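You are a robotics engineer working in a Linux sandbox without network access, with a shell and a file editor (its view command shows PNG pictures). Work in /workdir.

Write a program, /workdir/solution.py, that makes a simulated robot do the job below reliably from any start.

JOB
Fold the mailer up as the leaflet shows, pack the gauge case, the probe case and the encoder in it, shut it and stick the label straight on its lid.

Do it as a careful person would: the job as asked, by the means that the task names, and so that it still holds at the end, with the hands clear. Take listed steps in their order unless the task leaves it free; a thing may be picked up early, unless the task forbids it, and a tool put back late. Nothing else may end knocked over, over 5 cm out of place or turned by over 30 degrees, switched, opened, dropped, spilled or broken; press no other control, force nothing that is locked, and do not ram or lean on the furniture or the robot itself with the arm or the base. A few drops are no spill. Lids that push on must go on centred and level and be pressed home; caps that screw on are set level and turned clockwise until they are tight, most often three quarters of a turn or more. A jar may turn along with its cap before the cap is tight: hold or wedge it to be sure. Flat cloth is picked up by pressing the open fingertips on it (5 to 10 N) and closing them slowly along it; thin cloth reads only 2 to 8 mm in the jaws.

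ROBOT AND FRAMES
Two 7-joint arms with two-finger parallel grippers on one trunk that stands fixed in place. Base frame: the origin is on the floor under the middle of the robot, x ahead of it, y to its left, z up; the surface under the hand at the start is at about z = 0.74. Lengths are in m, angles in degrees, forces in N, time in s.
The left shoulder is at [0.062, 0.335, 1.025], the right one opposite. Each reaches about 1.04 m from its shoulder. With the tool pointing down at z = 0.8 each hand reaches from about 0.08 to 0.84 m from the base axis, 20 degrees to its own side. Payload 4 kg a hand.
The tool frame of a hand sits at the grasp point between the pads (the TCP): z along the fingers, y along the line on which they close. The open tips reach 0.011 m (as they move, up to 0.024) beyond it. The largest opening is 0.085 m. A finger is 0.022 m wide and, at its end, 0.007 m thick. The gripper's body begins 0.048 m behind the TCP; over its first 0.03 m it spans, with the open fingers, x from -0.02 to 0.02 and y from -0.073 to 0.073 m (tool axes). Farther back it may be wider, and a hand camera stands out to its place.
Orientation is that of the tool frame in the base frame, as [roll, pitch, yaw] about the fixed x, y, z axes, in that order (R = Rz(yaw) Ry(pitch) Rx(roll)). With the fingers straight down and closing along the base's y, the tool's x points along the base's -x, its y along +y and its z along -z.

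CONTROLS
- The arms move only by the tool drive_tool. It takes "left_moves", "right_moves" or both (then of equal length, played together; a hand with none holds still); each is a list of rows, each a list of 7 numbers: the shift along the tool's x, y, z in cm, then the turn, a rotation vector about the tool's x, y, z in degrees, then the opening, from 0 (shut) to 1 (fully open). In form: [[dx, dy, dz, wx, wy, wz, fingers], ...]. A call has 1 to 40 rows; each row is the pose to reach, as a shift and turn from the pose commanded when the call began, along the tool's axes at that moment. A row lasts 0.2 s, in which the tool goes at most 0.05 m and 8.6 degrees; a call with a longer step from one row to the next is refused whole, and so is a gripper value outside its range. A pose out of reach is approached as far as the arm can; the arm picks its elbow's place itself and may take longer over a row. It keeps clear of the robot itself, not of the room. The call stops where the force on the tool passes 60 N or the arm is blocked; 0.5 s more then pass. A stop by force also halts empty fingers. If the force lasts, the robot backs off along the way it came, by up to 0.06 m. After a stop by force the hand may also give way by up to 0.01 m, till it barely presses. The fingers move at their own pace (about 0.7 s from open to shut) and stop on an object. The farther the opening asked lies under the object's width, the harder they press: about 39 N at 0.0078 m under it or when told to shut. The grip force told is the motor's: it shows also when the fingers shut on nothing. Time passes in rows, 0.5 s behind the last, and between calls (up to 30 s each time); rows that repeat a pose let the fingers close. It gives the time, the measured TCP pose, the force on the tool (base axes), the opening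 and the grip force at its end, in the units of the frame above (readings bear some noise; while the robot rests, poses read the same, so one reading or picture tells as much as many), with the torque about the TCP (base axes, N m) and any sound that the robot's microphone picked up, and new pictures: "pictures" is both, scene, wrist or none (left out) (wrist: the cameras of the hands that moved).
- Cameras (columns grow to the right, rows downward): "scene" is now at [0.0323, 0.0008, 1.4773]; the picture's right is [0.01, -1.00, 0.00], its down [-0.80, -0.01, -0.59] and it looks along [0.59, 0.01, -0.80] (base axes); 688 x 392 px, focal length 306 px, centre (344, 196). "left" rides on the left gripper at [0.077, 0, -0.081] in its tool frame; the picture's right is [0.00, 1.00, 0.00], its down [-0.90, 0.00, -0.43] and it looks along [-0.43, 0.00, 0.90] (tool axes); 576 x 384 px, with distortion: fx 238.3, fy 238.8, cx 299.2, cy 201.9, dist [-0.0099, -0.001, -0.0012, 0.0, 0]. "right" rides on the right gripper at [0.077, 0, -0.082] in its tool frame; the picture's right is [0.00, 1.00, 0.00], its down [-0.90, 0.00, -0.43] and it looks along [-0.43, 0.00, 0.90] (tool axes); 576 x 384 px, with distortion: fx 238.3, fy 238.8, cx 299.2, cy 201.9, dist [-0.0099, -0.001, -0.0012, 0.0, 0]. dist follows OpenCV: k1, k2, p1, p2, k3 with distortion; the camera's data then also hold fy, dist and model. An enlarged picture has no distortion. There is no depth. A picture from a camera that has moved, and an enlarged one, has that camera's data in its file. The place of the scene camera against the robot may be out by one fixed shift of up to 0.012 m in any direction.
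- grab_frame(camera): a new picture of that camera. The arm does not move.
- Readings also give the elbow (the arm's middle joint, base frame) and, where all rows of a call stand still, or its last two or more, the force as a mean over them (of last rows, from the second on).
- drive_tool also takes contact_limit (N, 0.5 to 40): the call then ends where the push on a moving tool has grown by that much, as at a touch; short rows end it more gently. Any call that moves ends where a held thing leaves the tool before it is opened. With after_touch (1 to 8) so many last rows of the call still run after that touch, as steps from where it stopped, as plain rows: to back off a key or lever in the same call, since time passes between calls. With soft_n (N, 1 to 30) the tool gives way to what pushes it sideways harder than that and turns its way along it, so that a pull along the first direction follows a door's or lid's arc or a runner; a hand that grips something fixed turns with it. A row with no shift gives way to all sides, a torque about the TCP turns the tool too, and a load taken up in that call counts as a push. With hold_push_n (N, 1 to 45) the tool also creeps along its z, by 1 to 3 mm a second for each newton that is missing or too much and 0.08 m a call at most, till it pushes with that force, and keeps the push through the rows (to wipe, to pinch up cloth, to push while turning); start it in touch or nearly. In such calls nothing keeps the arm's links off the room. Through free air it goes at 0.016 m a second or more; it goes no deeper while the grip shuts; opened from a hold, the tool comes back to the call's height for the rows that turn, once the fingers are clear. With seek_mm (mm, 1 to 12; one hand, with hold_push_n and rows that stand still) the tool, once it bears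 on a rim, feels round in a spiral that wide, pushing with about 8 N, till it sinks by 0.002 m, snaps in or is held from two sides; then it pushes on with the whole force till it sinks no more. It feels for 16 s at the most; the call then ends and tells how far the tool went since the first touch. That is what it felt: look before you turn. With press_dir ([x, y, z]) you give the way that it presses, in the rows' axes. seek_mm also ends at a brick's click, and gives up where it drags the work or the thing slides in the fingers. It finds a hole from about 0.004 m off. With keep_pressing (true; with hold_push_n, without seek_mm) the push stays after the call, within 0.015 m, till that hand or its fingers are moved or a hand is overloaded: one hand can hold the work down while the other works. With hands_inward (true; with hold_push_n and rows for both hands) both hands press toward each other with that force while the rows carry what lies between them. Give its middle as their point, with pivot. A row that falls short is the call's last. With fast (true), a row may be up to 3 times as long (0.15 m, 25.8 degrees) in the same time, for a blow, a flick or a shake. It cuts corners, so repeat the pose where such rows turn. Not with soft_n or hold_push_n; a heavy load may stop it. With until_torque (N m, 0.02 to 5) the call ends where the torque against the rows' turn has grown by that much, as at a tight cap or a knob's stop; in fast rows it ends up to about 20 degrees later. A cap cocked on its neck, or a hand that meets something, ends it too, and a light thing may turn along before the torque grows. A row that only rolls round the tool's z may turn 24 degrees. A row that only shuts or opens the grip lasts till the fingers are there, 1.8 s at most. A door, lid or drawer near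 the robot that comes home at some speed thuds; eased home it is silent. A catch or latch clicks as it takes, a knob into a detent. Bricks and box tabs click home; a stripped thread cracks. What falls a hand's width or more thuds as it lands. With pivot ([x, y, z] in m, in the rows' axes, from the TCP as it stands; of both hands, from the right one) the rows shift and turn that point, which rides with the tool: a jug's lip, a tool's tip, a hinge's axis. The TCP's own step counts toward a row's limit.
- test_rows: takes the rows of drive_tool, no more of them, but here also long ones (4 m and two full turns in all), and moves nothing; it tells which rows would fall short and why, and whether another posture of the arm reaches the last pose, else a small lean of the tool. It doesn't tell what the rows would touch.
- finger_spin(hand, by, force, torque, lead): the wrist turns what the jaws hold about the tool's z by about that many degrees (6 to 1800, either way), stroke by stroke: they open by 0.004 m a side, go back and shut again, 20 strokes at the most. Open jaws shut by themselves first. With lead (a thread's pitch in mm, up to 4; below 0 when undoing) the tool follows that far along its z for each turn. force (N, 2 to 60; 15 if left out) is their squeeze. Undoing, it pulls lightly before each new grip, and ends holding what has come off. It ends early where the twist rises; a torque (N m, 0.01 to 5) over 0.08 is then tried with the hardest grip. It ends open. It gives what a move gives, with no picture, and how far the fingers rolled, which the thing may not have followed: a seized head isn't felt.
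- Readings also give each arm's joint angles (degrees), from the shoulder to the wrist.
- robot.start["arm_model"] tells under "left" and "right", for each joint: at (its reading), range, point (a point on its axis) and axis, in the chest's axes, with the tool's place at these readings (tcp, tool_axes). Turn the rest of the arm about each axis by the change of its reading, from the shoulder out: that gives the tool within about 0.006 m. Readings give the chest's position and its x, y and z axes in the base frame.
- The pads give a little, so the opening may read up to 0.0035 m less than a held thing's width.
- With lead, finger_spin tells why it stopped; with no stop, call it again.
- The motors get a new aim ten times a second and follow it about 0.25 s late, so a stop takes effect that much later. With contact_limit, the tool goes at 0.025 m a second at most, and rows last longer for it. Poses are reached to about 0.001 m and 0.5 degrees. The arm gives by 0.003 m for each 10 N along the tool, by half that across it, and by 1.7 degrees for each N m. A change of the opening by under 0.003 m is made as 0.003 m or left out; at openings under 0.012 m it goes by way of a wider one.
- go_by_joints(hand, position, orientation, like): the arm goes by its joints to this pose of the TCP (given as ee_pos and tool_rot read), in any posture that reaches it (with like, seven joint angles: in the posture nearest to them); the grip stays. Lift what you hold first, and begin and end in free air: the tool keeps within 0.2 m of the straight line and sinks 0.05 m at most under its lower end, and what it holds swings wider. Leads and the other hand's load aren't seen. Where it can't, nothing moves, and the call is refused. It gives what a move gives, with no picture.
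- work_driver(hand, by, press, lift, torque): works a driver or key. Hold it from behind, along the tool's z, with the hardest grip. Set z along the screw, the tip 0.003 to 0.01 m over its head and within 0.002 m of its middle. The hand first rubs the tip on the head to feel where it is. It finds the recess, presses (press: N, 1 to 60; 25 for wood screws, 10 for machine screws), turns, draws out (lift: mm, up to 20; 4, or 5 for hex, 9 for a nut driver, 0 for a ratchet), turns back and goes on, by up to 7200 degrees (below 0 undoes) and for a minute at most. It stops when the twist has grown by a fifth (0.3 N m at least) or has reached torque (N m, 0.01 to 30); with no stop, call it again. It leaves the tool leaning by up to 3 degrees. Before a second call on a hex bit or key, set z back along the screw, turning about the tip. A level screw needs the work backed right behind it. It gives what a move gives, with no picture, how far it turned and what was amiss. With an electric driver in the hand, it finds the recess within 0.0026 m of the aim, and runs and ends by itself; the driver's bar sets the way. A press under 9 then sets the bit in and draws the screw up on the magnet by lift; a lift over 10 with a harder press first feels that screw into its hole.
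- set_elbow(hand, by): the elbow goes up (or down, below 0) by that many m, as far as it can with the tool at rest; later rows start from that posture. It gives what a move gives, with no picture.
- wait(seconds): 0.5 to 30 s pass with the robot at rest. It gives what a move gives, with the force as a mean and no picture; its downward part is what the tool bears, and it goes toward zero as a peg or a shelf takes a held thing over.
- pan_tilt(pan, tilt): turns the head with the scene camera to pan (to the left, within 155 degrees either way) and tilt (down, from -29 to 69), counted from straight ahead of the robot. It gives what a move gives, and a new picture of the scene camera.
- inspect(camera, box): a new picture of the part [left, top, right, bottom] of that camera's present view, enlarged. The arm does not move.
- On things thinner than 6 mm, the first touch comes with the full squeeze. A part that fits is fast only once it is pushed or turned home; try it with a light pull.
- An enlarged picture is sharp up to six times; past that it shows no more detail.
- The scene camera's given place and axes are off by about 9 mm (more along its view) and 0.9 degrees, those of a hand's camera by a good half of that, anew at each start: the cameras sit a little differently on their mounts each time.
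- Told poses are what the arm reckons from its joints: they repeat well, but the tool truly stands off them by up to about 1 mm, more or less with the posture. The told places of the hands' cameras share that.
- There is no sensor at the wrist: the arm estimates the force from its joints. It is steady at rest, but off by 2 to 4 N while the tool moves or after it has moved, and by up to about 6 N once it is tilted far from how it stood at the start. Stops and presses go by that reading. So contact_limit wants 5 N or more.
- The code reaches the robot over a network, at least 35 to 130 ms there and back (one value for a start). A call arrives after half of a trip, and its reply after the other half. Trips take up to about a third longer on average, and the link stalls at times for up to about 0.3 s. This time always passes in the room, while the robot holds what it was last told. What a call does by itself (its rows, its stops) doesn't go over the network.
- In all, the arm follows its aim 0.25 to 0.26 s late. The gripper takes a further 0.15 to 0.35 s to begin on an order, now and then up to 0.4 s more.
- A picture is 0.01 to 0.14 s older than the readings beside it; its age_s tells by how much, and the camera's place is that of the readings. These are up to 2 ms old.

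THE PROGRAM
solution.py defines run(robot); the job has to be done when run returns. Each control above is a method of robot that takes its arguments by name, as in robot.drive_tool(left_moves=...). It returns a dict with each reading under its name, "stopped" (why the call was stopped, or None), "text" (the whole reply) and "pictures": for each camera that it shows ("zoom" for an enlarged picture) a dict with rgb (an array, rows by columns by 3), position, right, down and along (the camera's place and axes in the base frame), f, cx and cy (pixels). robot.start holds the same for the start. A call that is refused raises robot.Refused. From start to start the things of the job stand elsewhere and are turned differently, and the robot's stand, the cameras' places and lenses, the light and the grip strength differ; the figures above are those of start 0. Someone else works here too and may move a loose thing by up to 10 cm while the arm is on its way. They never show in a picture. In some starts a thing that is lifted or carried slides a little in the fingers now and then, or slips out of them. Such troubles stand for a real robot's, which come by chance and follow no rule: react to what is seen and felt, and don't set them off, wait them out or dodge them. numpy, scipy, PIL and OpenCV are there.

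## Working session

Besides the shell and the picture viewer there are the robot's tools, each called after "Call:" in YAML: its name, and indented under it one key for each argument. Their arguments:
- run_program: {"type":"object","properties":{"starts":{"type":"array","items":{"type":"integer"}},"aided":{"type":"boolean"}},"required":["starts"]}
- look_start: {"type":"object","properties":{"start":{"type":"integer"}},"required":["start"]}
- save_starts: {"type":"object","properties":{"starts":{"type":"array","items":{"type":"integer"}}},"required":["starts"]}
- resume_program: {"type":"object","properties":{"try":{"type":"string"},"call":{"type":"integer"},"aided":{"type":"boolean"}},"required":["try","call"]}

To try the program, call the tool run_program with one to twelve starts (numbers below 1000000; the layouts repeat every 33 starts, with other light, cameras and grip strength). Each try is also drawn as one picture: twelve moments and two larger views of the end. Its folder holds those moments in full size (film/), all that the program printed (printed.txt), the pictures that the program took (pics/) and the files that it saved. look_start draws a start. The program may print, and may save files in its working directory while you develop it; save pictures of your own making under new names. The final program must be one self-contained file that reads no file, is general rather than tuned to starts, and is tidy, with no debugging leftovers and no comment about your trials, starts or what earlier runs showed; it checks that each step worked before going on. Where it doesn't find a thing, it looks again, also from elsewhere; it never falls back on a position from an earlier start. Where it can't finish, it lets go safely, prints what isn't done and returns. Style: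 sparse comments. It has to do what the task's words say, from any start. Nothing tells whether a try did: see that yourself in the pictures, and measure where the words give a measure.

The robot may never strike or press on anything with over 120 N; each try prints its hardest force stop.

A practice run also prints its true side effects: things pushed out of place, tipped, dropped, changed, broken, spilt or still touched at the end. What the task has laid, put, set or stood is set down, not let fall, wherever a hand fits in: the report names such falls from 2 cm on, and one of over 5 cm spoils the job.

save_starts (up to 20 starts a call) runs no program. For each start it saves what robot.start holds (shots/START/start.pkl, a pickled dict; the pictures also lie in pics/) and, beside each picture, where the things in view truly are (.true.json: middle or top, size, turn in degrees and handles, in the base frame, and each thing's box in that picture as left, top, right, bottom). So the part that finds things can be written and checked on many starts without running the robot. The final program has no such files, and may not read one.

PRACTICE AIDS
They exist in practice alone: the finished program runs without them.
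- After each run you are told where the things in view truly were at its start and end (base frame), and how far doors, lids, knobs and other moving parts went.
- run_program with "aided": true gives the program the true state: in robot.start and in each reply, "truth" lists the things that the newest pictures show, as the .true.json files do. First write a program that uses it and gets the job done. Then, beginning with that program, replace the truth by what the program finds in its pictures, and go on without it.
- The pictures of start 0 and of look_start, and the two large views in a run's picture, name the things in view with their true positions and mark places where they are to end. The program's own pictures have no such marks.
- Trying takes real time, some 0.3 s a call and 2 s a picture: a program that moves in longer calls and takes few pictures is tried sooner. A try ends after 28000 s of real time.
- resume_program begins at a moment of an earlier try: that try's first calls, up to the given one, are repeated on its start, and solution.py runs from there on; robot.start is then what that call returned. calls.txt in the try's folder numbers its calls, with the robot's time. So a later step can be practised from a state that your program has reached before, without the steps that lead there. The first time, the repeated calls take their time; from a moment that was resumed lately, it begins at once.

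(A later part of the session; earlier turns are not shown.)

View /tmp/m.png

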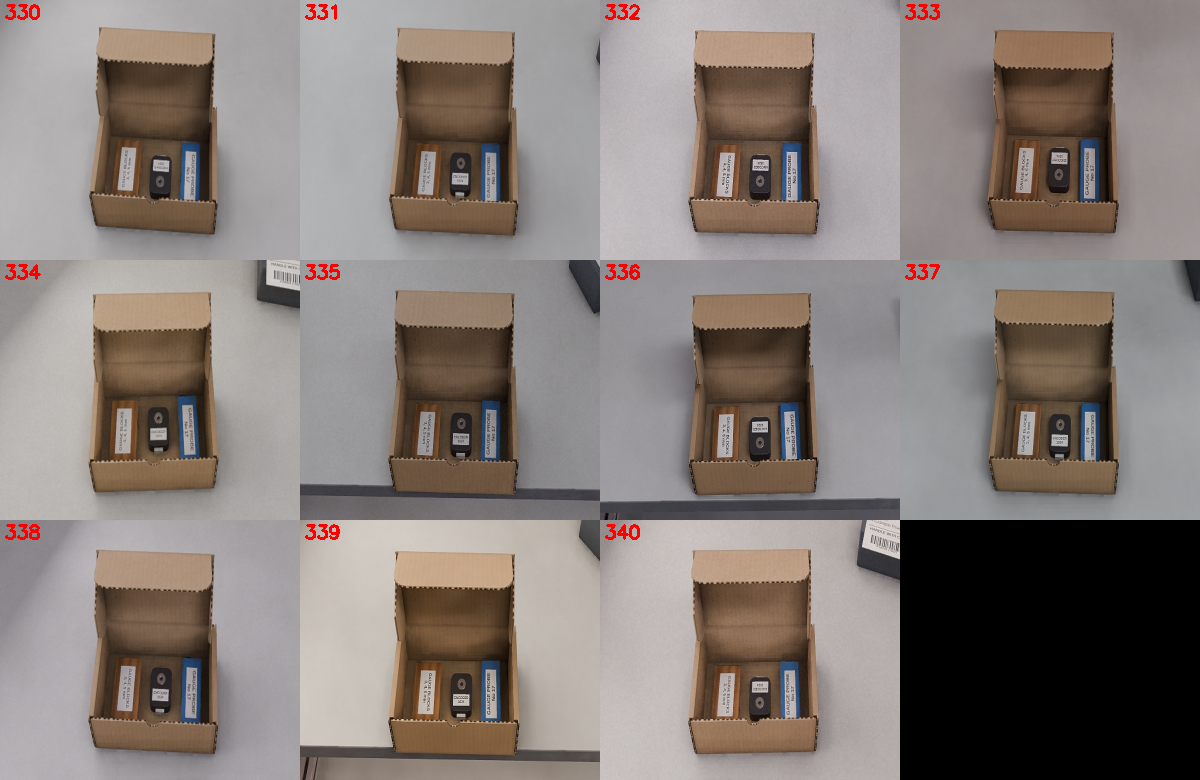

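View /workdir/runs/096_start338/film.png

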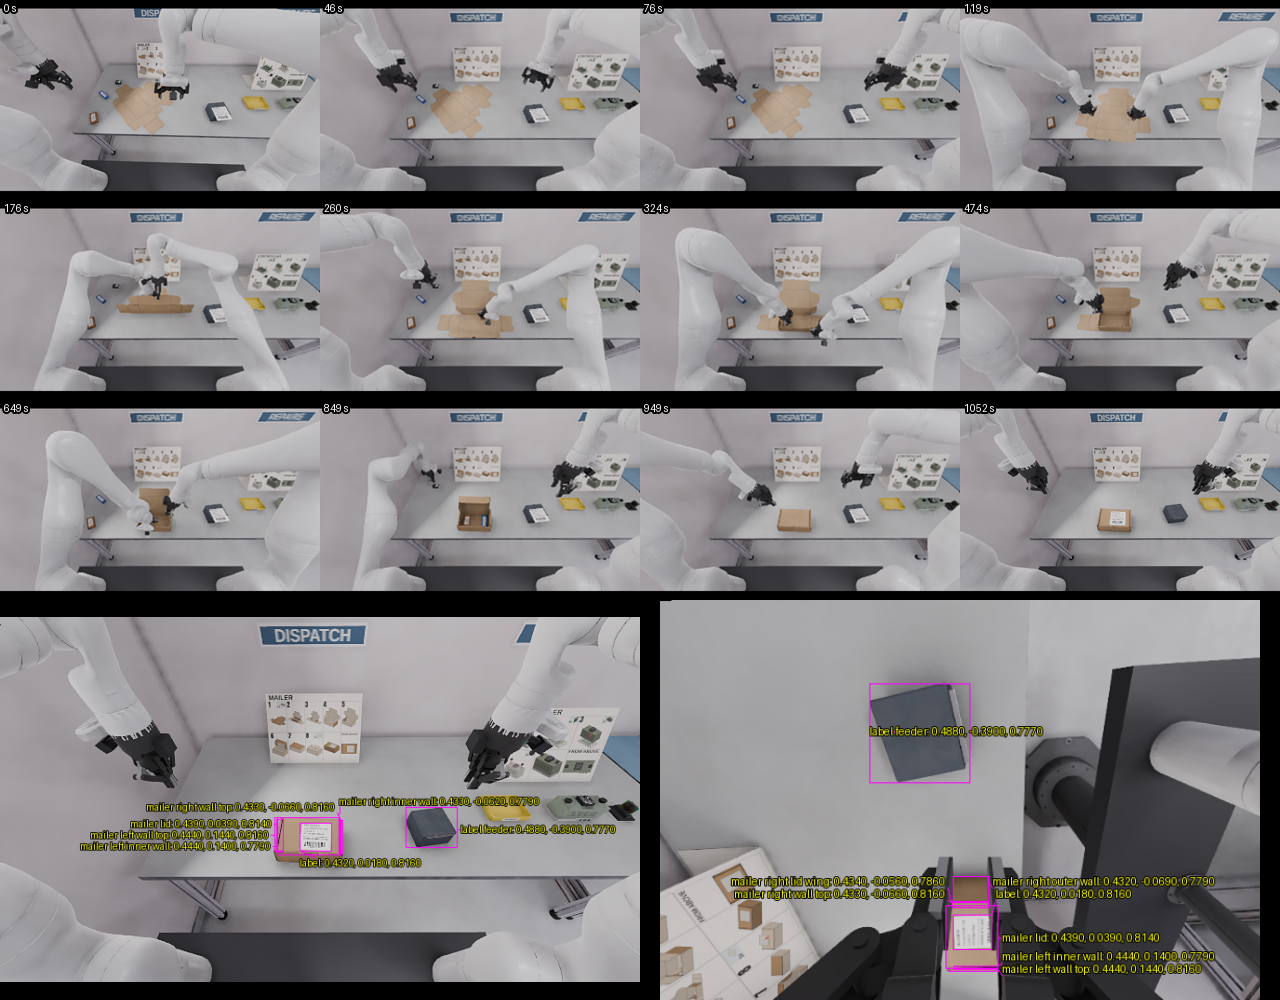

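Call:
run_program:
  starts: [341,342,343,344,345,348,351,352]

```text
start 341: the program ran to its end; ended at 1045 s after 448 calls; force stops 0; side effects: none; picture: runs/097_start341/film.png
truly, at the start (base frame, m): mailer middle [0.473, 0.073, 0.741], turned -100.0 degrees; gauge case middle [0.439, 0.378, 0.748], turned 25.0 degrees; mailer inside top [0.477, 0.072, 0.743], turned -100.0 degrees; probe case middle [0.659, 0.323, 0.748], turned -100.0 degrees; encoder middle [0.839, 0.211, 0.748], turned -99.0 degrees; label middle [0.662, -0.393, 0.815], turned -108.0 degrees; mailer right back ear middle [0.552, -0.078, 0.741], turned to 0.0 degrees (shut 90.0, open 0.0); mailer right wall top middle [0.442, -0.111, 0.741], turned to 0.0 degrees (shut 90.0, open 0.0); mailer right inner wall middle [0.435, -0.151, 0.741], turned to 0.0 degrees (shut 90.0, open 0.0); mailer right outer wall middle [0.449, -0.071, 0.741], turned to -0.0 degrees (shut 90.0, open 0.0); mailer left inner wall middle [0.512, 0.297, 0.741], turned to 0.0 degrees (shut 90.0, open 0.0); mailer left wall top middle [0.505, 0.257, 0.741], turned to 0.0 degrees (shut 90.0, open 0.0); mailer right lid wing middle [0.656, -0.086, 0.741], turned to 0.0 degrees (shut 90.0, open 0.0); mailer left outer wall middle [0.498, 0.217, 0.741], turned to -0.0 degrees (shut 90.0, open 0.0); mailer left front ear middle [0.395, 0.223, 0.741], turned to -0.0 degrees (shut 90.0, open 0.0); mailer back wall middle [0.576, 0.055, 0.741], turned to -0.0 degrees (shut 90.0, open 0.0)
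truly, at the end (base frame, m): label middle [0.454, 0.014, 0.816], turned -92.0 degrees; mailer left wall top middle [0.463, 0.14, 0.817], turned to 89.5 degrees (shut 90.0, open 0.0); mailer left inner wall middle [0.463, 0.136, 0.78], turned to 90.0 degrees (shut 90.0, open 0.0); mailer right wall top middle [0.456, -0.07, 0.817], turned to 88.9 degrees (shut 90.0, open 0.0); label feeder middle [0.694, -0.403, 0.777], turned -108.0 degrees; mailer right outer wall middle [0.456, -0.073, 0.779], turned to 89.6 degrees (shut 90.0, open 0.0); mailer lid middle [0.46, 0.035, 0.814], turned to 91.1 degrees (shut 90.0, open 0.0); mailer right lid wing middle [0.458, -0.061, 0.786], turned to 91.9 degrees (shut 90.0, open 0.0); mailer right inner wall middle [0.457, -0.066, 0.78], turned to 90.5 degrees (shut 90.0, open 0.0)
truly, parts that move: mailer right back ear turns from 90 (shut) to 0 (open) degrees: 0 at the start, -78.8 to 167.5 on the way, 89.6 at the end; mailer right wall top turns from 90 (shut) to 0 (open) degrees: 0 at the start, 0 to 92 on the way, 88.9 at the end; mailer right inner wall turns from 90 (shut) to 0 (open) degrees: 0 at the start, 0 to 124.2 on the way, 90.5 at the end; mailer right outer wall turns from 90 (shut) to 0 (open) degrees: -0 at the start, -0 to 90.3 on the way, 89.6 at the end; mailer left inner wall turns from 90 (shut) to 0 (open) degrees: 0 at the start, -0.1 to 123.6 on the way, 90 at the end; mailer left wall top turns from 90 (shut) to 0 (open) degrees: 0 at the start, 0 to 92.1 on the way, 89.5 at the end; mailer right lid wing turns from 90 (shut) to 0 (open) degrees: 0 at the start, -0.1 to 172 on the way, 91.9 at the end; mailer left outer wall turns from 90 (shut) to 0 (open) degrees: -0 at the start, -0 to 90.4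 on the way, 89.6 at the end
The mailer is folded, packed, shut and labelled.

start 342: the program ran to its end; ended at 1055 s after 430 calls; force stops 0; side effects: none; picture: runs/097_start342/film.png
truly, at the start (base frame, m): mailer middle [0.588, -0.044, 0.741], turned -92.0 degrees; gauge case middle [0.887, 0.369, 0.748], turned 142.0 degrees; mailer inside top [0.592, -0.044, 0.743], turned -92.0 degrees; probe case middle [0.629, 0.316, 0.748], turned 30.0 degrees; encoder middle [0.644, 0.416, 0.748], turned -170.0 degrees; label middle [0.734, -0.368, 0.815], turned -124.0 degrees; mailer right front ear middle [0.481, -0.176, 0.741], turned to -0.0 degrees (shut 90.0, open 0.0); mailer right outer wall middle [0.583, -0.189, 0.741], turned to 0.0 degrees (shut 90.0, open 0.0); mailer right wall top middle [0.582, -0.23, 0.741], turned to 0.0 degrees (shut 90.0, open 0.0); mailer right inner wall middle [0.581, -0.271, 0.741], turned to 0.0 degrees (shut 90.0, open 0.0); mailer front wall middle [0.484, -0.041, 0.741], turned to 0.0 degrees (shut 90.0, open 0.0); mailer right back ear middle [0.686, -0.181, 0.741], turned to 0.0 degrees (shut 90.0, open 0.0); mailer left inner wall middle [0.594, 0.184, 0.741], turned to 0.0 degrees (shut 90.0, open 0.0); mailer back wall middle [0.692, -0.046, 0.741], turned to -0.0 degrees (shut 90.0, open 0.0); mailer left wall top middle [0.593, 0.143, 0.741], turned to 0.0 degrees (shut 90.0, open 0.0); mailer left front ear middle [0.489, 0.094, 0.741], turned to -0.0 degrees (shut 90.0, open 0.0)
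truly, at the end (base frame, m): label middle [0.474, 0.017, 0.816], turned -92.0 degrees; mailer left wall top middle [0.48, 0.142, 0.816], turned to 93.4 degrees (shut 90.0, open 0.0); mailer left outer wall middle [0.48, 0.146, 0.779], turned to 89.7 degrees (shut 90.0, open 0.0); mailer left inner wall middle [0.48, 0.139, 0.779], turned to 86.1 degrees (shut 90.0, open 0.0); mailer right wall top middle [0.477, -0.068, 0.817], turned to 90.1 degrees (shut 90.0, open 0.0); mailer lid middle [0.479, 0.037, 0.814], turned to 91.0 degrees (shut 90.0, open 0.0); mailer right outer wall middle [0.477, -0.071, 0.779], turned to 89.6 degrees (shut 90.0, open 0.0); mailer right inner wall middle [0.477, -0.064, 0.78], turned to 89.4 degrees (shut 90.0, open 0.0)
truly, parts that move: mailer right front ear turns from 90 (shut) to 0 (open) degrees: -0 at the start, -78 to 170.8 on the way, 89.6 at the end; mailer right outer wall turns from 90 (shut) to 0 (open) degrees: 0 at the start, 0 to 90.3 on the way, 89.6 at the end; mailer right wall top turns from 90 (shut) to 0 (open) degrees: 0 at the start, 0 to 92.3 on the way, 90.1 at the end; mailer right inner wall turns from 90 (shut) to 0 (open) degrees: 0 at the start, 0 to 119.5 on the way, 89.4 at the end; mailer front wall turns from 90 (shut) to 0 (open) degrees: 0 at the start, -1.2 to 161.5 on the way, 89.3 at the end; mailer right back ear turns from 90 (shut) to 0 (open) degrees: 0 at the start, -78.8 to 167.1 on the way, 89.6 at the end; mailer left inner wall turns from 90 (shut) to 0 (open) degrees: 0 at the start, -0.1 to 109.8 on the way, 86.1 at the end; mailer back wall turns from 90 (shut) to 0 (open) degrees: -0 at the start, -0 to 162.1 on the way, 91 at the end
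The mailer is folded, packed, shut and labelled.

start 343: the program ran to its end; ended at 1044 s after 422 calls; force stops 0; side effects: none; picture: runs/097_start343/film.png
truly, at the start (base frame, m): mailer middle [0.475, -0.005, 0.741], turned -64.0 degrees; gauge case middle [0.446, 0.477, 0.748], turned 77.0 degrees; mailer inside top [0.479, -0.003, 0.743], turned -64.0 degrees; probe case middle [0.63, 0.446, 0.748], turned 22.0 degrees; encoder middle [0.692, 0.287, 0.748], turned 3.0 degrees; label middle [0.586, -0.401, 0.815], turned -53.0 degrees; mailer right outer wall middle [0.54, -0.136, 0.741], turned to -0.0 degrees (shut 90.0, open 0.0); mailer right wall top middle [0.558, -0.172, 0.741], turned to 0.0 degrees (shut 90.0, open 0.0); mailer right inner wall middle [0.576, -0.209, 0.741], turned to 0.0 degrees (shut 90.0, open 0.0); mailer right front ear middle [0.443, -0.172, 0.741], turned to -0.0 degrees (shut 90.0, open 0.0); mailer left inner wall middle [0.374, 0.198, 0.741], turned to 0.0 degrees (shut 90.0, open 0.0); mailer left back ear middle [0.507, 0.162, 0.741], turned to 0.0 degrees (shut 90.0, open 0.0); mailer left wall top middle [0.392, 0.162, 0.741], turned to 0.0 degrees (shut 90.0, open 0.0); mailer right back ear middle [0.627, -0.08, 0.741], turned to 0.0 degrees (shut 90.0, open 0.0); mailer left lid wing middle [0.605, 0.199, 0.741], turned to 0.0 degrees (shut 90.0, open 0.0); mailer left outer wall middle [0.41, 0.126, 0.741], turned to -0.0 degrees (shut 90.0, open 0.0)
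truly, at the end (base frame, m): label middle [0.458, 0.005, 0.817], turned -90.0 degrees; mailer left wall top middle [0.462, 0.135, 0.817], turned to 89.6 degrees (shut 90.0, open 0.0); label feeder middle [0.612, -0.381, 0.777], turned -53.0 degrees; mailer left outer wall middle [0.462, 0.138, 0.779], turned to 89.6 degrees (shut 90.0, open 0.0); mailer left inner wall middle [0.462, 0.131, 0.78], turned to 89.8 degrees (shut 90.0, open 0.0); mailer right wall top middle [0.463, -0.075, 0.817], turned to 89.3 degrees (shut 90.0, open 0.0); mailer right outer wall middle [0.463, -0.079, 0.779], turned to 89.6 degrees (shut 90.0, open 0.0); mailer right lid wing middle [0.464, -0.066, 0.787], turned to 92.4 degrees (shut 90.0, open 0.0); mailer right inner wall middle [0.463, -0.072, 0.78], turned to 90.1 degrees (shut 90.0, open 0.0); mailer lid middle [0.463, 0.03, 0.815], turned to 90.2 degrees (shut 90.0, open 0.0)
truly, parts that move: mailer right outer wall turns from 90 (shut) to 0 (open) degrees: -0 at the start, -0 to 90.3 on the way, 89.6 at the end; mailer right wall top turns from 90 (shut) to 0 (open) degrees: 0 at the start, 0 to 92.1 on the way, 89.3 at the end; mailer right inner wall turns from 90 (shut) to 0 (open) degrees: 0 at the start, -0.1 to 122 on the way, 90.1 at the end; mailer right front ear turns from 90 (shut) to 0 (open) degrees: -0 at the start, -78.7 to 168 on the way, 89.6 at the end; mailer left inner wall turns from 90 (shut) to 0 (open) degrees: 0 at the start, -0.1 to 123 on the way, 89.8 at the end; mailer left back ear turns from 90 (shut) to 0 (open) degrees: 0 at the start, -78.8 to 170.7 on the way, 89.6 at the end; mailer left wall top turns from 90 (shut) to 0 (open) degrees: 0 at the start, 0 to 92.3 on the way, 89.6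 at the end; mailer right back ear turns from 90 (shut) to 0 (open) degrees: 0 at the start, -78.8 to 166.1 on the way, 89.6 at the end
The mailer is folded, packed, shut and labelled.

start 344: the program ran to its end; ended at 1054 s after 460 calls; force stops 1, the hardest at 60 N; side effects: none; picture: runs/097_start344/film.png
truly, at the start (base frame, m): mailer middle [0.543, -0.089, 0.741], turned -104.0 degrees; gauge case middle [0.598, 0.266, 0.748], turned 98.0 degrees; mailer inside top [0.547, -0.09, 0.743], turned -104.0 degrees; probe case middle [0.492, 0.224, 0.748], turned 57.0 degrees; encoder middle [0.547, 0.369, 0.748], turned 132.0 degrees; label middle [0.632, -0.484, 0.815], turned -116.0 degrees; mailer right outer wall middle [0.509, -0.23, 0.741], turned to -0.0 degrees (shut 90.0, open 0.0); mailer right wall top middle [0.499, -0.27, 0.741], turned to 0.0 degrees (shut 90.0, open 0.0); mailer right front ear middle [0.411, -0.195, 0.741], turned to -0.0 degrees (shut 90.0, open 0.0); mailer right back ear middle [0.611, -0.244, 0.741], turned to 0.0 degrees (shut 90.0, open 0.0); mailer front wall middle [0.442, -0.064, 0.741], turned to 0.0 degrees (shut 90.0, open 0.0); mailer back wall middle [0.644, -0.113, 0.741], turned to -0.0 degrees (shut 90.0, open 0.0); mailer right inner wall middle [0.489, -0.309, 0.741], turned to 0.0 degrees (shut 90.0, open 0.0); mailer left inner wall middle [0.597, 0.132, 0.741], turned to 0.0 degrees (shut 90.0, open 0.0); mailer left front ear middle [0.476, 0.067, 0.741], turned to -0.0 degrees (shut 90.0, open 0.0); mailer left wall top middle [0.588, 0.093, 0.741], turned to 0.0 degrees (shut 90.0, open 0.0)
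truly, at the end (base frame, m): label middle [0.474, 0.017, 0.816], turned -95.0 degrees; mailer left wall top middle [0.488, 0.142, 0.817], turned to 89.3 degrees (shut 90.0, open 0.0); mailer left inner wall middle [0.487, 0.139, 0.78], turned to 90.1 degrees (shut 90.0, open 0.0); mailer right wall top middle [0.471, -0.067, 0.817], turned to 88.3 degrees (shut 90.0, open 0.0); label feeder middle [0.662, -0.498, 0.777], turned -116.0 degrees; mailer lid middle [0.48, 0.037, 0.814], turned to 91.1 degrees (shut 90.0, open 0.0); mailer right outer wall middle [0.471, -0.071, 0.779], turned to 89.6 degrees (shut 90.0, open 0.0); mailer right inner wall middle [0.471, -0.064, 0.78], turned to 91.1 degrees (shut 90.0, open 0.0)
truly, parts that move: mailer right outer wall turns from 90 (shut) to 0 (open) degrees: -0 at the start, -0 to 90.3 on the way, 89.6 at the end; mailer right wall top turns from 90 (shut) to 0 (open) degrees: 0 at the start, 0 to 91.4 on the way, 88.3 at the end; mailer right front ear turns from 90 (shut) to 0 (open) degrees: -0 at the start, -78.1 to 170.9 on the way, 89.6 at the end; mailer right back ear turns from 90 (shut) to 0 (open) degrees: 0 at the start, -78.8 to 164.7 on the way, 89.6 at the end; mailer front wall turns from 90 (shut) to 0 (open) degrees: 0 at the start, -1.1 to 161.6 on the way, 89.3 at the end; mailer back wall turns from 90 (shut) to 0 (open) degrees: -0 at the start, -0 to 162 on the way, 91 at the end; mailer right inner wall turns from 90 (shut) to 0 (open) degrees: 0 at the start, -0.1 to 122.9 on the way, 91.1 at the end; mailer left inner wall turns from 90 (shut) to 0 (open) degrees: 0 at the start, -0.1 to 123.1 on the way, 90.1 at the end
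The mailer is folded, packed, shut and labelled.

start 345: the program ran to its end; ended at 1071 s after 444 calls; force stops 0; side effects: none; picture: runs/097_start345/film.png
truly, at the start (base frame, m): mailer middle [0.515, -0.148, 0.741], turned -85.0 degrees; gauge case middle [0.48, 0.309, 0.748], turned 88.0 degrees; mailer inside top [0.519, -0.148, 0.743], turned -85.0 degrees; probe case middle [0.661, 0.145, 0.748], turned -4.0 degrees; encoder middle [0.819, 0.207, 0.748], turned -171.0 degrees; label middle [0.714, -0.453, 0.815], turned -96.0 degrees; mailer right front ear middle [0.425, -0.292, 0.741], turned to -0.0 degrees (shut 90.0, open 0.0); mailer right outer wall middle [0.529, -0.294, 0.741], turned to -0.0 degrees (shut 90.0, open 0.0); mailer right wall top middle [0.532, -0.334, 0.741], turned to 0.0 degrees (shut 90.0, open 0.0); mailer right inner wall middle [0.536, -0.374, 0.741], turned to 0.0 degrees (shut 90.0, open 0.0); mailer front wall middle [0.412, -0.158, 0.741], turned to 0.0 degrees (shut 90.0, open 0.0); mailer right back ear middle [0.63, -0.273, 0.741], turned to 0.0 degrees (shut 90.0, open 0.0); mailer back wall middle [0.619, -0.139, 0.741], turned to -0.0 degrees (shut 90.0, open 0.0); mailer left inner wall middle [0.494, 0.078, 0.741], turned to 0.0 degrees (shut 90.0, open 0.0); mailer left wall top middle [0.498, 0.038, 0.741], turned to 0.0 degrees (shut 90.0, open 0.0); mailer left front ear middle [0.4, -0.023, 0.741], turned to -0.0 degrees (shut 90.0, open 0.0)
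truly, at the end (base frame, m): label middle [0.425, 0.012, 0.816], turned -93.0 degrees; mailer left wall top middle [0.437, 0.139, 0.817], turned to 90.1 degrees (shut 90.0, open 0.0); mailer left outer wall middle [0.437, 0.142, 0.779], turned to 89.6 degrees (shut 90.0, open 0.0); mailer left inner wall middle [0.436, 0.135, 0.779], turned to 89.3 degrees (shut 90.0, open 0.0); mailer right wall top middle [0.426, -0.071, 0.817], turned to 90.1 degrees (shut 90.0, open 0.0); mailer right outer wall middle [0.426, -0.075, 0.779], turned to 89.6 degrees (shut 90.0, open 0.0); mailer right lid wing middle [0.427, -0.062, 0.786], turned to 91.5 degrees (shut 90.0, open 0.0); mailer right inner wall middle [0.426, -0.067, 0.78], turned to 89.4 degrees (shut 90.0, open 0.0); mailer lid middle [0.432, 0.034, 0.814], turned to 91.0 degrees (shut 90.0, open 0.0)
truly, parts that move: mailer right front ear turns from 90 (shut) to 0 (open) degrees: -0 at the start, -78.4 to 171.6 on the way, 89.6 at the end; mailer right outer wall turns from 90 (shut) to 0 (open) degrees: -0 at the start, -0 to 90.3 on the way, 89.6 at the end; mailer right wall top turns from 90 (shut) to 0 (open) degrees: 0 at the start, 0 to 92.7 on the way, 90.1 at the end; mailer right inner wall turns from 90 (shut) to 0 (open) degrees: 0 at the start, 0 to 121.1 on the way, 89.4 at the end; mailer front wall turns from 90 (shut) to 0 (open) degrees: 0 at the start, 0 to 161.7 on the way, 89.3 at the end; mailer right back ear turns from 90 (shut) to 0 (open) degrees: 0 at the start, -78.8 to 164.2 on the way, 89.6 at the end; mailer back wall turns from 90 (shut) to 0 (open) degrees: -0 at the start, -0 to 162.1 on the way, 91 at the end; mailer left inner wall turns from 90 (shut) to 0 (open) degrees: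 0 at the start, -0.1 to 124.1 on the way, 89.3 at the end
The mailer is folded, packed, shut and labelled.

start 348: the program ran to its end; ended at 115 s after 61 calls; force stops 0; side effects: none; picture: runs/097_start348/film.png
truly, at the start (base frame, m): mailer middle [0.609, -0.11, 0.741], turned -86.0 degrees; gauge case middle [0.696, 0.348, 0.748], turned 99.0 degrees; mailer inside top [0.613, -0.11, 0.743], turned -86.0 degrees; probe case middle [0.756, 0.447, 0.748], turned -8.0 degrees; encoder middle [0.745, 0.176, 0.748], turned 91.0 degrees; label middle [0.735, -0.347, 0.815], turned -114.0 degrees; mailer right front ear middle [0.516, -0.252, 0.741], turned to -0.0 degrees (shut 90.0, open 0.0); mailer front wall middle [0.506, -0.117, 0.741], turned to 0.0 degrees (shut 90.0, open 0.0); mailer left inner wall middle [0.593, 0.116, 0.741], turned to 0.0 degrees (shut 90.0, open 0.0); mailer right outer wall middle [0.619, -0.256, 0.741], turned to 0.0 degrees (shut 90.0, open 0.0); mailer right wall top middle [0.622, -0.297, 0.741], turned to 0.0 degrees (shut 90.0, open 0.0); mailer left wall top middle [0.596, 0.076, 0.741], turned to 0.0 degrees (shut 90.0, open 0.0); mailer right inner wall middle [0.625, -0.337, 0.741], turned to 0.0 degrees (shut 90.0, open 0.0); mailer left front ear middle [0.497, 0.017, 0.741], turned to -0.0 degrees (shut 90.0, open 0.0); mailer left outer wall middle [0.599, 0.035, 0.741], turned to 0.0 degrees (shut 90.0, open 0.0); mailer right back ear middle [0.721, -0.238, 0.741], turned to 0.0 degrees (shut 90.0, open 0.0)
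truly, at the end (base frame, m): mailer middle [0.609, -0.11, 0.741], turned -86.0 degrees; gauge case middle [0.696, 0.348, 0.748], turned 99.0 degrees; mailer inside top [0.613, -0.11, 0.743], turned -86.0 degrees; probe case middle [0.756, 0.447, 0.748], turned -8.0 degrees; encoder middle [0.745, 0.176, 0.748], turned 91.0 degrees; label middle [0.735, -0.347, 0.815], turned -114.0 degrees; mailer right front ear middle [0.516, -0.252, 0.741], turned to -0.0 degrees (shut 90.0, open 0.0); mailer right inner wall middle [0.625, -0.337, 0.741], turned to 0.0 degrees (shut 90.0, open 0.0); mailer right wall top middle [0.622, -0.297, 0.741], turned to 0.0 degrees (shut 90.0, open 0.0); mailer right outer wall middle [0.619, -0.256, 0.741], turned to 0.0 degrees (shut 90.0, open 0.0); mailer front wall middle [0.506, -0.117, 0.741], turned to 0.0 degrees (shut 90.0, open 0.0)
truly, parts that move: mailer right front ear turns from 90 (shut) to 0 (open) degrees: -0 at the start, -0 to -0 on the way, -0 at the end; mailer front wall turns from 90 (shut) to 0 (open) degrees: 0 at the start, 0 to 0 on the way, 0 at the end; mailer left inner wall turns from 90 (shut) to 0 (open) degrees: 0 at the start, 0 to 0 on the way, 0 at the end; mailer right outer wall turns from 90 (shut) to 0 (open) degrees: 0 at the start, 0 to 0 on the way, 0 at the end; mailer right wall top turns from 90 (shut) to 0 (open) degrees: 0 at the start, 0 to 0 on the way, 0 at the end; mailer left wall top turns from 90 (shut) to 0 (open) degrees: 0 at the start, 0 to 0 on the way, 0 at the end; mailer right inner wall turns from 90 (shut) to 0 (open) degrees: 0 at the start, 0 to 0 on the way, 0 at the end; mailer left front ear turns from 90 (shut) to 0 (open) degrees: -0 at the start, -0 to -0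 on the way, -0 at the end
Stopped: the gauge case or probe case or encoder was not found. Not done: lay the blank ready, fold the mailer, pack the three things, shut the lid, stick the label on.

start 351: the program ran to its end; ended at 998 s after 424 calls; force stops 0; side effects: none; picture: runs/097_start351/film.png
truly, at the start (base frame, m): mailer middle [0.508, 0.038, 0.741], turned -99.0 degrees; gauge case middle [0.576, 0.374, 0.748], turned -89.0 degrees; mailer inside top [0.512, 0.038, 0.743], turned -99.0 degrees; probe case middle [0.575, 0.494, 0.748], turned 136.0 degrees; encoder middle [0.722, 0.242, 0.748], turned 41.0 degrees; label middle [0.718, -0.34, 0.815], turned -74.0 degrees; mailer right outer wall middle [0.486, -0.106, 0.741], turned to -0.0 degrees (shut 90.0, open 0.0); mailer right wall top middle [0.48, -0.147, 0.741], turned to 0.0 degrees (shut 90.0, open 0.0); mailer left inner wall middle [0.542, 0.263, 0.741], turned to 0.0 degrees (shut 90.0, open 0.0); mailer right front ear middle [0.386, -0.08, 0.741], turned to -0.0 degrees (shut 90.0, open 0.0); mailer right inner wall middle [0.474, -0.186, 0.741], turned to 0.0 degrees (shut 90.0, open 0.0); mailer left wall top middle [0.536, 0.223, 0.741], turned to 0.0 degrees (shut 90.0, open 0.0); mailer right back ear middle [0.59, -0.111, 0.741], turned to 0.0 degrees (shut 90.0, open 0.0); mailer left outer wall middle [0.53, 0.183, 0.741], turned to -0.0 degrees (shut 90.0, open 0.0); mailer front wall middle [0.406, 0.054, 0.741], turned to 0.0 degrees (shut 90.0, open 0.0); mailer left front ear middle [0.427, 0.187, 0.741], turned to -0.0 degrees (shut 90.0, open 0.0)
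truly, at the end (base frame, m): label middle [0.513, 0.01, 0.816], turned -91.0 degrees; mailer left wall top middle [0.517, 0.135, 0.817], turned to 88.4 degrees (shut 90.0, open 0.0); mailer left inner wall middle [0.516, 0.131, 0.78], turned to 91.0 degrees (shut 90.0, open 0.0); mailer right wall top middle [0.513, -0.075, 0.817], turned to 88.0 degrees (shut 90.0, open 0.0); mailer right outer wall middle [0.513, -0.079, 0.779], turned to 89.6 degrees (shut 90.0, open 0.0); mailer right inner wall middle [0.513, -0.072, 0.78], turned to 91.5 degrees (shut 90.0, open 0.0); mailer lid middle [0.515, 0.03, 0.814], turned to 91.2 degrees (shut 90.0, open 0.0)
truly, parts that move: mailer right outer wall turns from 90 (shut) to 0 (open) degrees: -0 at the start, -0 to 90.3 on the way, 89.6 at the end; mailer right wall top turns from 90 (shut) to 0 (open) degrees: 0 at the start, 0 to 91 on the way, 88 at the end; mailer left inner wall turns from 90 (shut) to 0 (open) degrees: 0 at the start, 0 to 124.1 on the way, 91 at the end; mailer right front ear turns from 90 (shut) to 0 (open) degrees: -0 at the start, -77.5 to 169.5 on the way, 89.6 at the end; mailer right inner wall turns from 90 (shut) to 0 (open) degrees: 0 at the start, -0.1 to 122.4 on the way, 91.5 at the end; mailer left wall top turns from 90 (shut) to 0 (open) degrees: 0 at the start, 0 to 91.3 on the way, 88.4 at the end; mailer right back ear turns from 90 (shut) to 0 (open) degrees: 0 at the start, -78.8 to 165.8 on the way, 89.6 at the end; mailer left outer wall turns from 90 (shut) to 0 (open) degrees: -0 at the start, -0 to 90.4 on the way, 89.6 at the end
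The mailer is folded, packed, shut and labelled.

start 352: the program ran to its end; ended at 1000 s after 437 calls; force stops 0; side effects: none; picture: runs/097_start352/film.png
truly, at the start (base frame, m): mailer middle [0.512, 0.007, 0.741], turned -95.0 degrees; gauge case middle [0.431, 0.397, 0.748], turned 85.0 degrees; mailer inside top [0.516, 0.007, 0.743], turned -95.0 degrees; probe case middle [0.587, 0.396, 0.748], turned -7.0 degrees; encoder middle [0.748, 0.4, 0.748], turned 25.0 degrees; label middle [0.689, -0.429, 0.815], turned -73.0 degrees; mailer right outer wall middle [0.5, -0.139, 0.741], turned to 0.0 degrees (shut 90.0, open 0.0); mailer right wall top middle [0.497, -0.179, 0.741], turned to 0.0 degrees (shut 90.0, open 0.0); mailer right inner wall middle [0.494, -0.219, 0.741], turned to 0.0 degrees (shut 90.0, open 0.0); mailer right back ear middle [0.604, -0.136, 0.741], turned to 0.0 degrees (shut 90.0, open 0.0); mailer right front ear middle [0.399, -0.12, 0.741], turned to -0.0 degrees (shut 90.0, open 0.0); mailer back wall middle [0.616, -0.001, 0.741], turned to -0.0 degrees (shut 90.0, open 0.0); mailer right lid wing middle [0.708, -0.134, 0.741], turned to 0.0 degrees (shut 90.0, open 0.0); mailer front wall middle [0.409, 0.015, 0.741], turned to 0.0 degrees (shut 90.0, open 0.0); mailer lid middle [0.718, -0.009, 0.741], turned to 0.0 degrees (shut 90.0, open 0.0); mailer left inner wall middle [0.53, 0.233, 0.741], turned to 0.0 degrees (shut 90.0, open 0.0)
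truly, at the end (base frame, m): label middle [0.452, 0.022, 0.816], turned -90.0 degrees; mailer left wall top middle [0.454, 0.148, 0.817], turned to 88.7 degrees (shut 90.0, open 0.0); mailer left inner wall middle [0.454, 0.144, 0.78], turned to 90.7 degrees (shut 90.0, open 0.0); mailer right wall top middle [0.454, -0.063, 0.817], turned to 89.4 degrees (shut 90.0, open 0.0); mailer lid middle [0.454, 0.043, 0.814], turned to 91.0 degrees (shut 90.0, open 0.0); mailer right outer wall middle [0.454, -0.066, 0.779], turned to 89.6 degrees (shut 90.0, open 0.0); mailer right inner wall middle [0.454, -0.059, 0.78], turned to 90.0 degrees (shut 90.0, open 0.0); label feeder middle [0.721, -0.419, 0.777], turned -73.0 degrees
truly, parts that move: mailer right outer wall turns from 90 (shut) to 0 (open) degrees: 0 at the start, 0 to 90.3 on the way, 89.6 at the end; mailer right wall top turns from 90 (shut) to 0 (open) degrees: 0 at the start, 0 to 92 on the way, 89.4 at the end; mailer right inner wall turns from 90 (shut) to 0 (open) degrees: 0 at the start, 0 to 122.2 on the way, 90 at the end; mailer right back ear turns from 90 (shut) to 0 (open) degrees: 0 at the start, -78.8 to 166.1 on the way, 89.6 at the end; mailer right front ear turns from 90 (shut) to 0 (open) degrees: -0 at the start, -78.1 to 169 on the way, 89.6 at the end; mailer back wall turns from 90 (shut) to 0 (open) degrees: -0 at the start, -0 to 161.9 on the way, 91 at the end; mailer right lid wing turns from 90 (shut) to 0 (open) degrees: 0 at the start, -0.4 to 172 on the way, 93.3 at the end; mailer front wall turns from 90 (shut) to 0 (open) degrees: 0 at the start, -0.9 to 161.6 on the way, 89.3 at the end
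The mailer is folded, packed, shut and labelled.
```

```bash
cd /workdir; ls runs/097_start348/pics | head -80; cat src/c_eyes.py
```

```text
000_left.json
000_left.png
000_right.json
000_right.png
000_scene.json
000_scene.png
001_scene.json
001_scene.png
006_zoom.json
006_zoom.png
007_zoom.json
007_zoom.png
010_left.json
010_left.png
011_zoom.json
011_zoom.png
016_left.json
016_left.png
017_zoom.json
017_zoom.png
020_left.json
020_left.png
021_zoom.json
021_zoom.png
025_right.json
025_right.png
026_zoom.json
026_zoom.png
028_right.json
028_right.png
029_zoom.json
029_zoom.png
032_right.json
032_right.png
033_zoom.json
033_zoom.png
035_zoom.json
035_zoom.png
037_zoom.json
037_zoom.png
038_zoom.json
038_zoom.png
039_zoom.json
039_zoom.png
040_zoom.json
040_zoom.png
048_left.json
048_left.png
049_zoom.json
049_zoom.png
056_left.json
056_left.png
057_zoom.json
057_zoom.png
064_left.json
064_left.png
065_zoom.json
065_zoom.png


def best_of(options, enough):
    """Of (place, share) pairs, the place that is best borne out, if that is enough."""
    place, share = max(options, key=lambda option: option[1], default=(None, 0))
    SHARES.append(round(float(share), 2))  # dev
    return place if share >= enough else None


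def find_blank(view, enough=0.5):
    mask = view.colour['brown'] > 1
    places = [Frame(*middle, yaw).moved(0, -75, 0) for _, middle in view.patches(mask, 0, 700, 3000) for yaw in range(0, 360, 3)]
    return best_of([settle(view, BLANK, match(view, mask, BLANK, places, 56), 'brown')], enough) if places else None


def find_thing(view, thing, allowed):
    options, area = [], thing.length * thing.width / 100
    for hull, middle in view.patches((view.colour[thing.colour] > 1) & allowed, thing.HEIGHT / 2, 0.5 * area, 2.4 * area):
        place = match(view, view.filled([hull]), thing.solid(), [Frame(*middle, yaw) for yaw in range(0, 180, 5)], 12)
        options.append(settle(view, thing.solid(), place, thing.colour))
    return best_of(options, 0.45)


def find_label(view):
    """The label on its feeder: a white square in a dark patch, toward whose middle its top points."""
    options = []
    for feeder, behind in view.patches((view.colour['dark'] > 1) & (view.colour['brown'] < 0.7), 45, 110, 420):
        for hull, middle in view.patches((view.colour['white'] > 1) & (view.filled([feeder]) > 0), 75, 55, 125):
            yaw = heading(behind - middle) - 90
            place = match(view, view.filled([hull]), LABEL, [Frame(*middle, yaw + turned) for turned in range(-45, 45, 3)], 16)
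            options.append(settle(view, LABEL, place, 'white'))
    return best_of(options, 0.45)


def find_edge(view):
    """The x of the table's front edge, where its light top gives way to its dark face."""
    xs, ys = np.arange(0.56, 0.20, -0.002), np.arange(-0.3, 0.35, 0.004)
    light = np.median(sample(view.light, view.project(np.stack(np.broadcast_arrays(xs[:, None], ys, TABLE), -1)), 1), 1)
    drop = light[:-3] - light[3:]
    first = np.flatnonzero(drop > max(0.15, 0.7 * drop.max()))
    return xs[first[0] + 2] if len(first) else None


def follow(view, box, folds, span=24, swing=6):
    """The mailer's place within span mm and swing degrees of its last one, and the share of its outline that bears it out."""
    loose = [crease for crease, angle in folds.items() if angle % 90]
    places = [box.moved(0, 0, turned) for turned in range(-swing, swing + 1, 2)]
    place = match(view, view.colour['brown'] > 1, mailer(folds), places, span)

    def model(numbers):
        solid = mailer({**folds, **{crease: folds[crease] + more for crease, more in zip(loose, numbers[3:])}})
        return solid, [view.project(place.moved(*numbers[:3]).point(solid.corners))]

    numbers, share = adjust(model, (6, 6, 2, *[5] * len(loose)), [view], 'brown')
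    FITTED.clear(); FITTED.update({crease: round(folds[crease] + more) for crease, more in zip(loose, numbers[3:])})  # dev
    return place.moved(*numbers[:3]), share


def area(xs, ys, zs=(0,)):
    return np.array([(x, y, TABLE + z) for z in zs for x, y in zip(np.repeat(xs, 2), (*ys, *ys[::-1]))])


class Eyes:
    """The cameras, and what is known of the mailer: its place (box) and the angles of its creases (folds)."""

    SPREAD = {'scene': [14] * 3 + [1.0] * 3, 'left': [5, 5, 9] + [0.5] * 3, 'right': [5, 5, 9] + [0.5] * 3}

    def __init__(self, rig):
        self.rig = rig
        self.errors = {camera: np.zeros(6) for camera in self.SPREAD}
        self.scene = View(rig.call('pan_tilt', pan=0, tilt=50)['pictures']['scene'], self.errors['scene'])
        self.box, self.folds, self.edge = None, {}, None

    def view(self, camera, region):
        """An enlarged picture that takes in these points."""
        whole = self.scene
        if camera != 'scene':
            whole = View(self.rig.call('grab_frame', camera=camera)['pictures'][camera], self.errors[camera])
        pixels = np.clip(whole.project(region), 0, whole.shape[::-1]).astype(int)
        reply = self.rig.call('inspect', camera=camera, box=[*pixels.min(0).tolist(), *pixels.max(0).tolist()])
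        SAVE(self, camera, reply)  # dev
        return View(reply['pictures']['zoom'], self.errors[camera])

    def hover(self, hand, spot, yaw, height=270):
        """Hold a hand's camera over a spot, on the side of it that yaw names."""
        pose = Frame(*spot[:2], yaw).tip((80, 0, height), lean(0, 0, X), 85)
        self.rig.approach(hand, [self.rig.chain[hand].within_reach(pose)], 1.02)

    def search(self, name, find, region):
        """Look for something with the scene camera, and failing that with a hand's from several places."""
        middle = region.mean(0)
        hand = max(self.rig.free_hands(), key=lambda hand: self.rig.chain[hand].side * middle[1])
        for shift in (None, None, (0, 0), (-0.1, 0), (0.1, 0)):
            if shift is not None:
                self.hover(hand, np.clip(middle[:2] + shift, -0.3, [0.75, 0.3]), 180, 310)
            found = find(self.view('scene' if shift is None else hand, region))
            if shift or found is None:
                self.rig.stand_clear()
            if found is not None:
                return found
        raise Failed(f'the {name} was not found')

    def calibrate(self):
        """Find how each camera sits on its mount, from views of the flat blank."""
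        for _ in range(3):
            self.blank(0.1)
            region = self.box.point(1.15 * BLANK.corners[1])
            views = [('scene', self.view('scene', region))]
            for side, hand in HAND.items():
                for x, y, yaw in ((-0.03, 0.1, 180), (-0.05, -0.03, 90), (-0.1, 0.1, 0)):
                    self.hover(hand, self.box.point((0, 75))[:2] + (x, -side * y), side * yaw)
                    views.append((hand, self.view(hand, region)))
                self.rig.stand_clear(hand)
            if self.reconcile(views) > 0.7:
                self.edge = self.search('edge of the table', find_edge, area((0.2, 0.56), (-0.3, 0.35)))
                return
        raise Failed('the cameras could not be matched to each other')

    def reconcile(self, views):
        """Fit the cameras' errors so that all views show the blank in one place; returns how well they then do."""
        found = [(camera, view, find_blank(view, 0.1)) for camera, view in views]
        found = [(camera, view, place) for camera, view, place in found if place]
        if len(found) < len(views) - 1 or found[0][0] != 'scene':
            return 0
        spread = np.array([30, 30, 3, *np.ravel(list(self.SPREAD.values()))])

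        def model(numbers):
            errors = dict(zip(self.SPREAD, numbers[3:].reshape(3, 6)))
            corners = self.box.moved(*numbers[:3]).point(BLANK.corners)
            return BLANK, [view.project(corners, errors[camera]) for camera, view, _ in found]

        seen = np.array([view.project(place.point(BLANK.corners)) for _, view, place in found])
        rough = least_squares(lambda numbers: np.append((model(numbers)[1] - seen) / 10, numbers / spread), 0 * spread).x
        numbers, share = adjust(model, spread, [view for _, view, _ in found], 'brown', start=rough)
        for camera, error in zip(self.SPREAD, numbers[3:].reshape(3, 6)):
            self.errors[camera][:] = error
        TRACE(self.rig, 'cal', (round(share, 2), numbers.round(1).tolist()))  # dev
        return share

    def note(self, box, folds):
        self.box, self.folds = box, folds
        self.rig.obstacles = cKDTree(box.point(mailer(folds).points()))
        CHECK(self)  # dev
        return box

    def blank(self, enough=0.5):
        return self.note(self.search('blank', lambda view: find_blank(view, enough), area((0.25, 0.95), (-0.45, 0.45))), {})

    def label(self):
        return self.search('label', find_label, area((self.edge, self.edge + 0.5), (-0.7, -0.15), (0, 0.08)))

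    def label_closely(self):
        rough = self.label()
        self.hover('right', rough.origin, 180)
        return find_label(self.view('right', rough.moved(0, 20, 0).point(block(190, 190, 0, 80).corners.reshape(-1, 3)))) or rough

    def things(self, things):
        region, places = area((self.edge + 0.005, self.edge + 0.56), (-0.05, 0.65)), {}

        def find(view):
            taken = cv2.dilate(view.covered(mailer(self.folds), self.box).astype(np.uint8), np.ones((7, 7)))
            for thing in things:
                places[thing] = places.get(thing) or find_thing(view, thing, view.filled([view.project(region)]) > taken)
            return places if all(places.values()) else None

        return self.search(' or '.join(thing.name for thing in things), find, region)

    def carried(self, thing, place, height):
        """The place of a thing that the left hand carries at about this place and height, if its outline shows."""
        view = self.view('left', place.point(block(thing.length + 100, thing.width + 120, 0, height).corners[1]))
        return best_of([settle(view, thing.solid(height), place, thing.colour)], 0.5)

    def contents(self):
        """How many cm2 inside the open mailer are greyer or bluer than its card."""
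        view, inside = self.view('scene', self.box.point(mailer(self.folds).corners[1] * 1.3)), block(200, 124, 0, 17)
        relative = view.saturation / np.median(view.saturation[view.covered(mailer(self.folds), self.box)])
        return 280 * (relative < 0.6)[view.covered(inside, self.box)].mean()

    def lid_angle(self):
        """How far the lid is down, seen from the side by the left hand."""
        self.rig.approach('left', [self.box.tip((-107, 0, 208), lean(-35, 0, -X))], 0.98)
        view = self.view('left', self.box.point(block(330, 230, 0, 160).corners.reshape(-1, 3)))
        box, _ = follow(view, self.box, self.folds)
        SHARES.append((round(_, 2), off(self.box, box), [int(view.evidence(mailer({**self.folds, 'lid': angle}), box)) for angle in (90, 82, 70, 50)]))  # dev
        return max((90, 82, 70, 50), key=lambda angle: view.evidence(mailer({**self.folds, 'lid': angle}), box))

    def label_on_lid(self, place, slope=0):
        """The place of the label, seen by the left hand; with a slope, only its far edge lies on the lid."""
        length = 200 / 3 if slope else 100
        solid = Solid([Panel(np.array([0, 50, 76.0]), turn(X, -slope) @ -Y, X, 0 * Z).slab(mirrored((0, 50), (length, 50)))])
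        for viewpoint in ((0, 20, 175), (-25, 35, 195)):
            self.rig.approach('left', [place.tip(viewpoint, lean(-22, 0, -X))], 0.95)
            view = self.view('left', place.point(block(260, 260, 76, 76).corners[1]))
            box, share = follow(view, self.box, self.folds)
            if share > 0.6 and not box.near(self.box, 5.5, 2):
                self.note(box, self.folds)
            rough = match(view, view.colour['plain'] > 1, solid, [place.moved(0, 0, turned) for turned in range(-16, 17, 4)], 16)
            if found := best_of([settle(view, solid, rough, 'plain')], 0.35):
                return found
        return None

    def track(self, *outcomes):
        """Find the mailer again; returns whether its creases look as in one of these outcomes rather than as they were."""
        states = [*({**self.folds, **outcome} for outcome in outcomes), self.folds]
        corners = np.vstack([mailer(folds).corners[1] for folds in states])

        def around(margin):
            return self.box.point(np.vstack([corners + margin * (X + Y), corners - margin * (X + Y)]))

        def find(view, *scope):
            for number, folds in enumerate(states):
                box, share = follow(view, self.box, folds, *scope)
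                evidence = [view.evidence(mailer(state), box) for state in states[number:]]
                SHARES[:] = [(number, round(float(share), 2), *(int(evidence[0] - e) for e in evidence[1:]))]  # dev
                if evidence[0] > max(evidence) - 200:
                    return (box, folds) if share > 0.34 else None

        self.note(*find(self.view('scene', around(35))) or self.search('mailer', lambda view: find(view, 120, 50), around(130)))
        return self.folds is not states[-1]
SHARES = []; FITTED = {}  # dev
```

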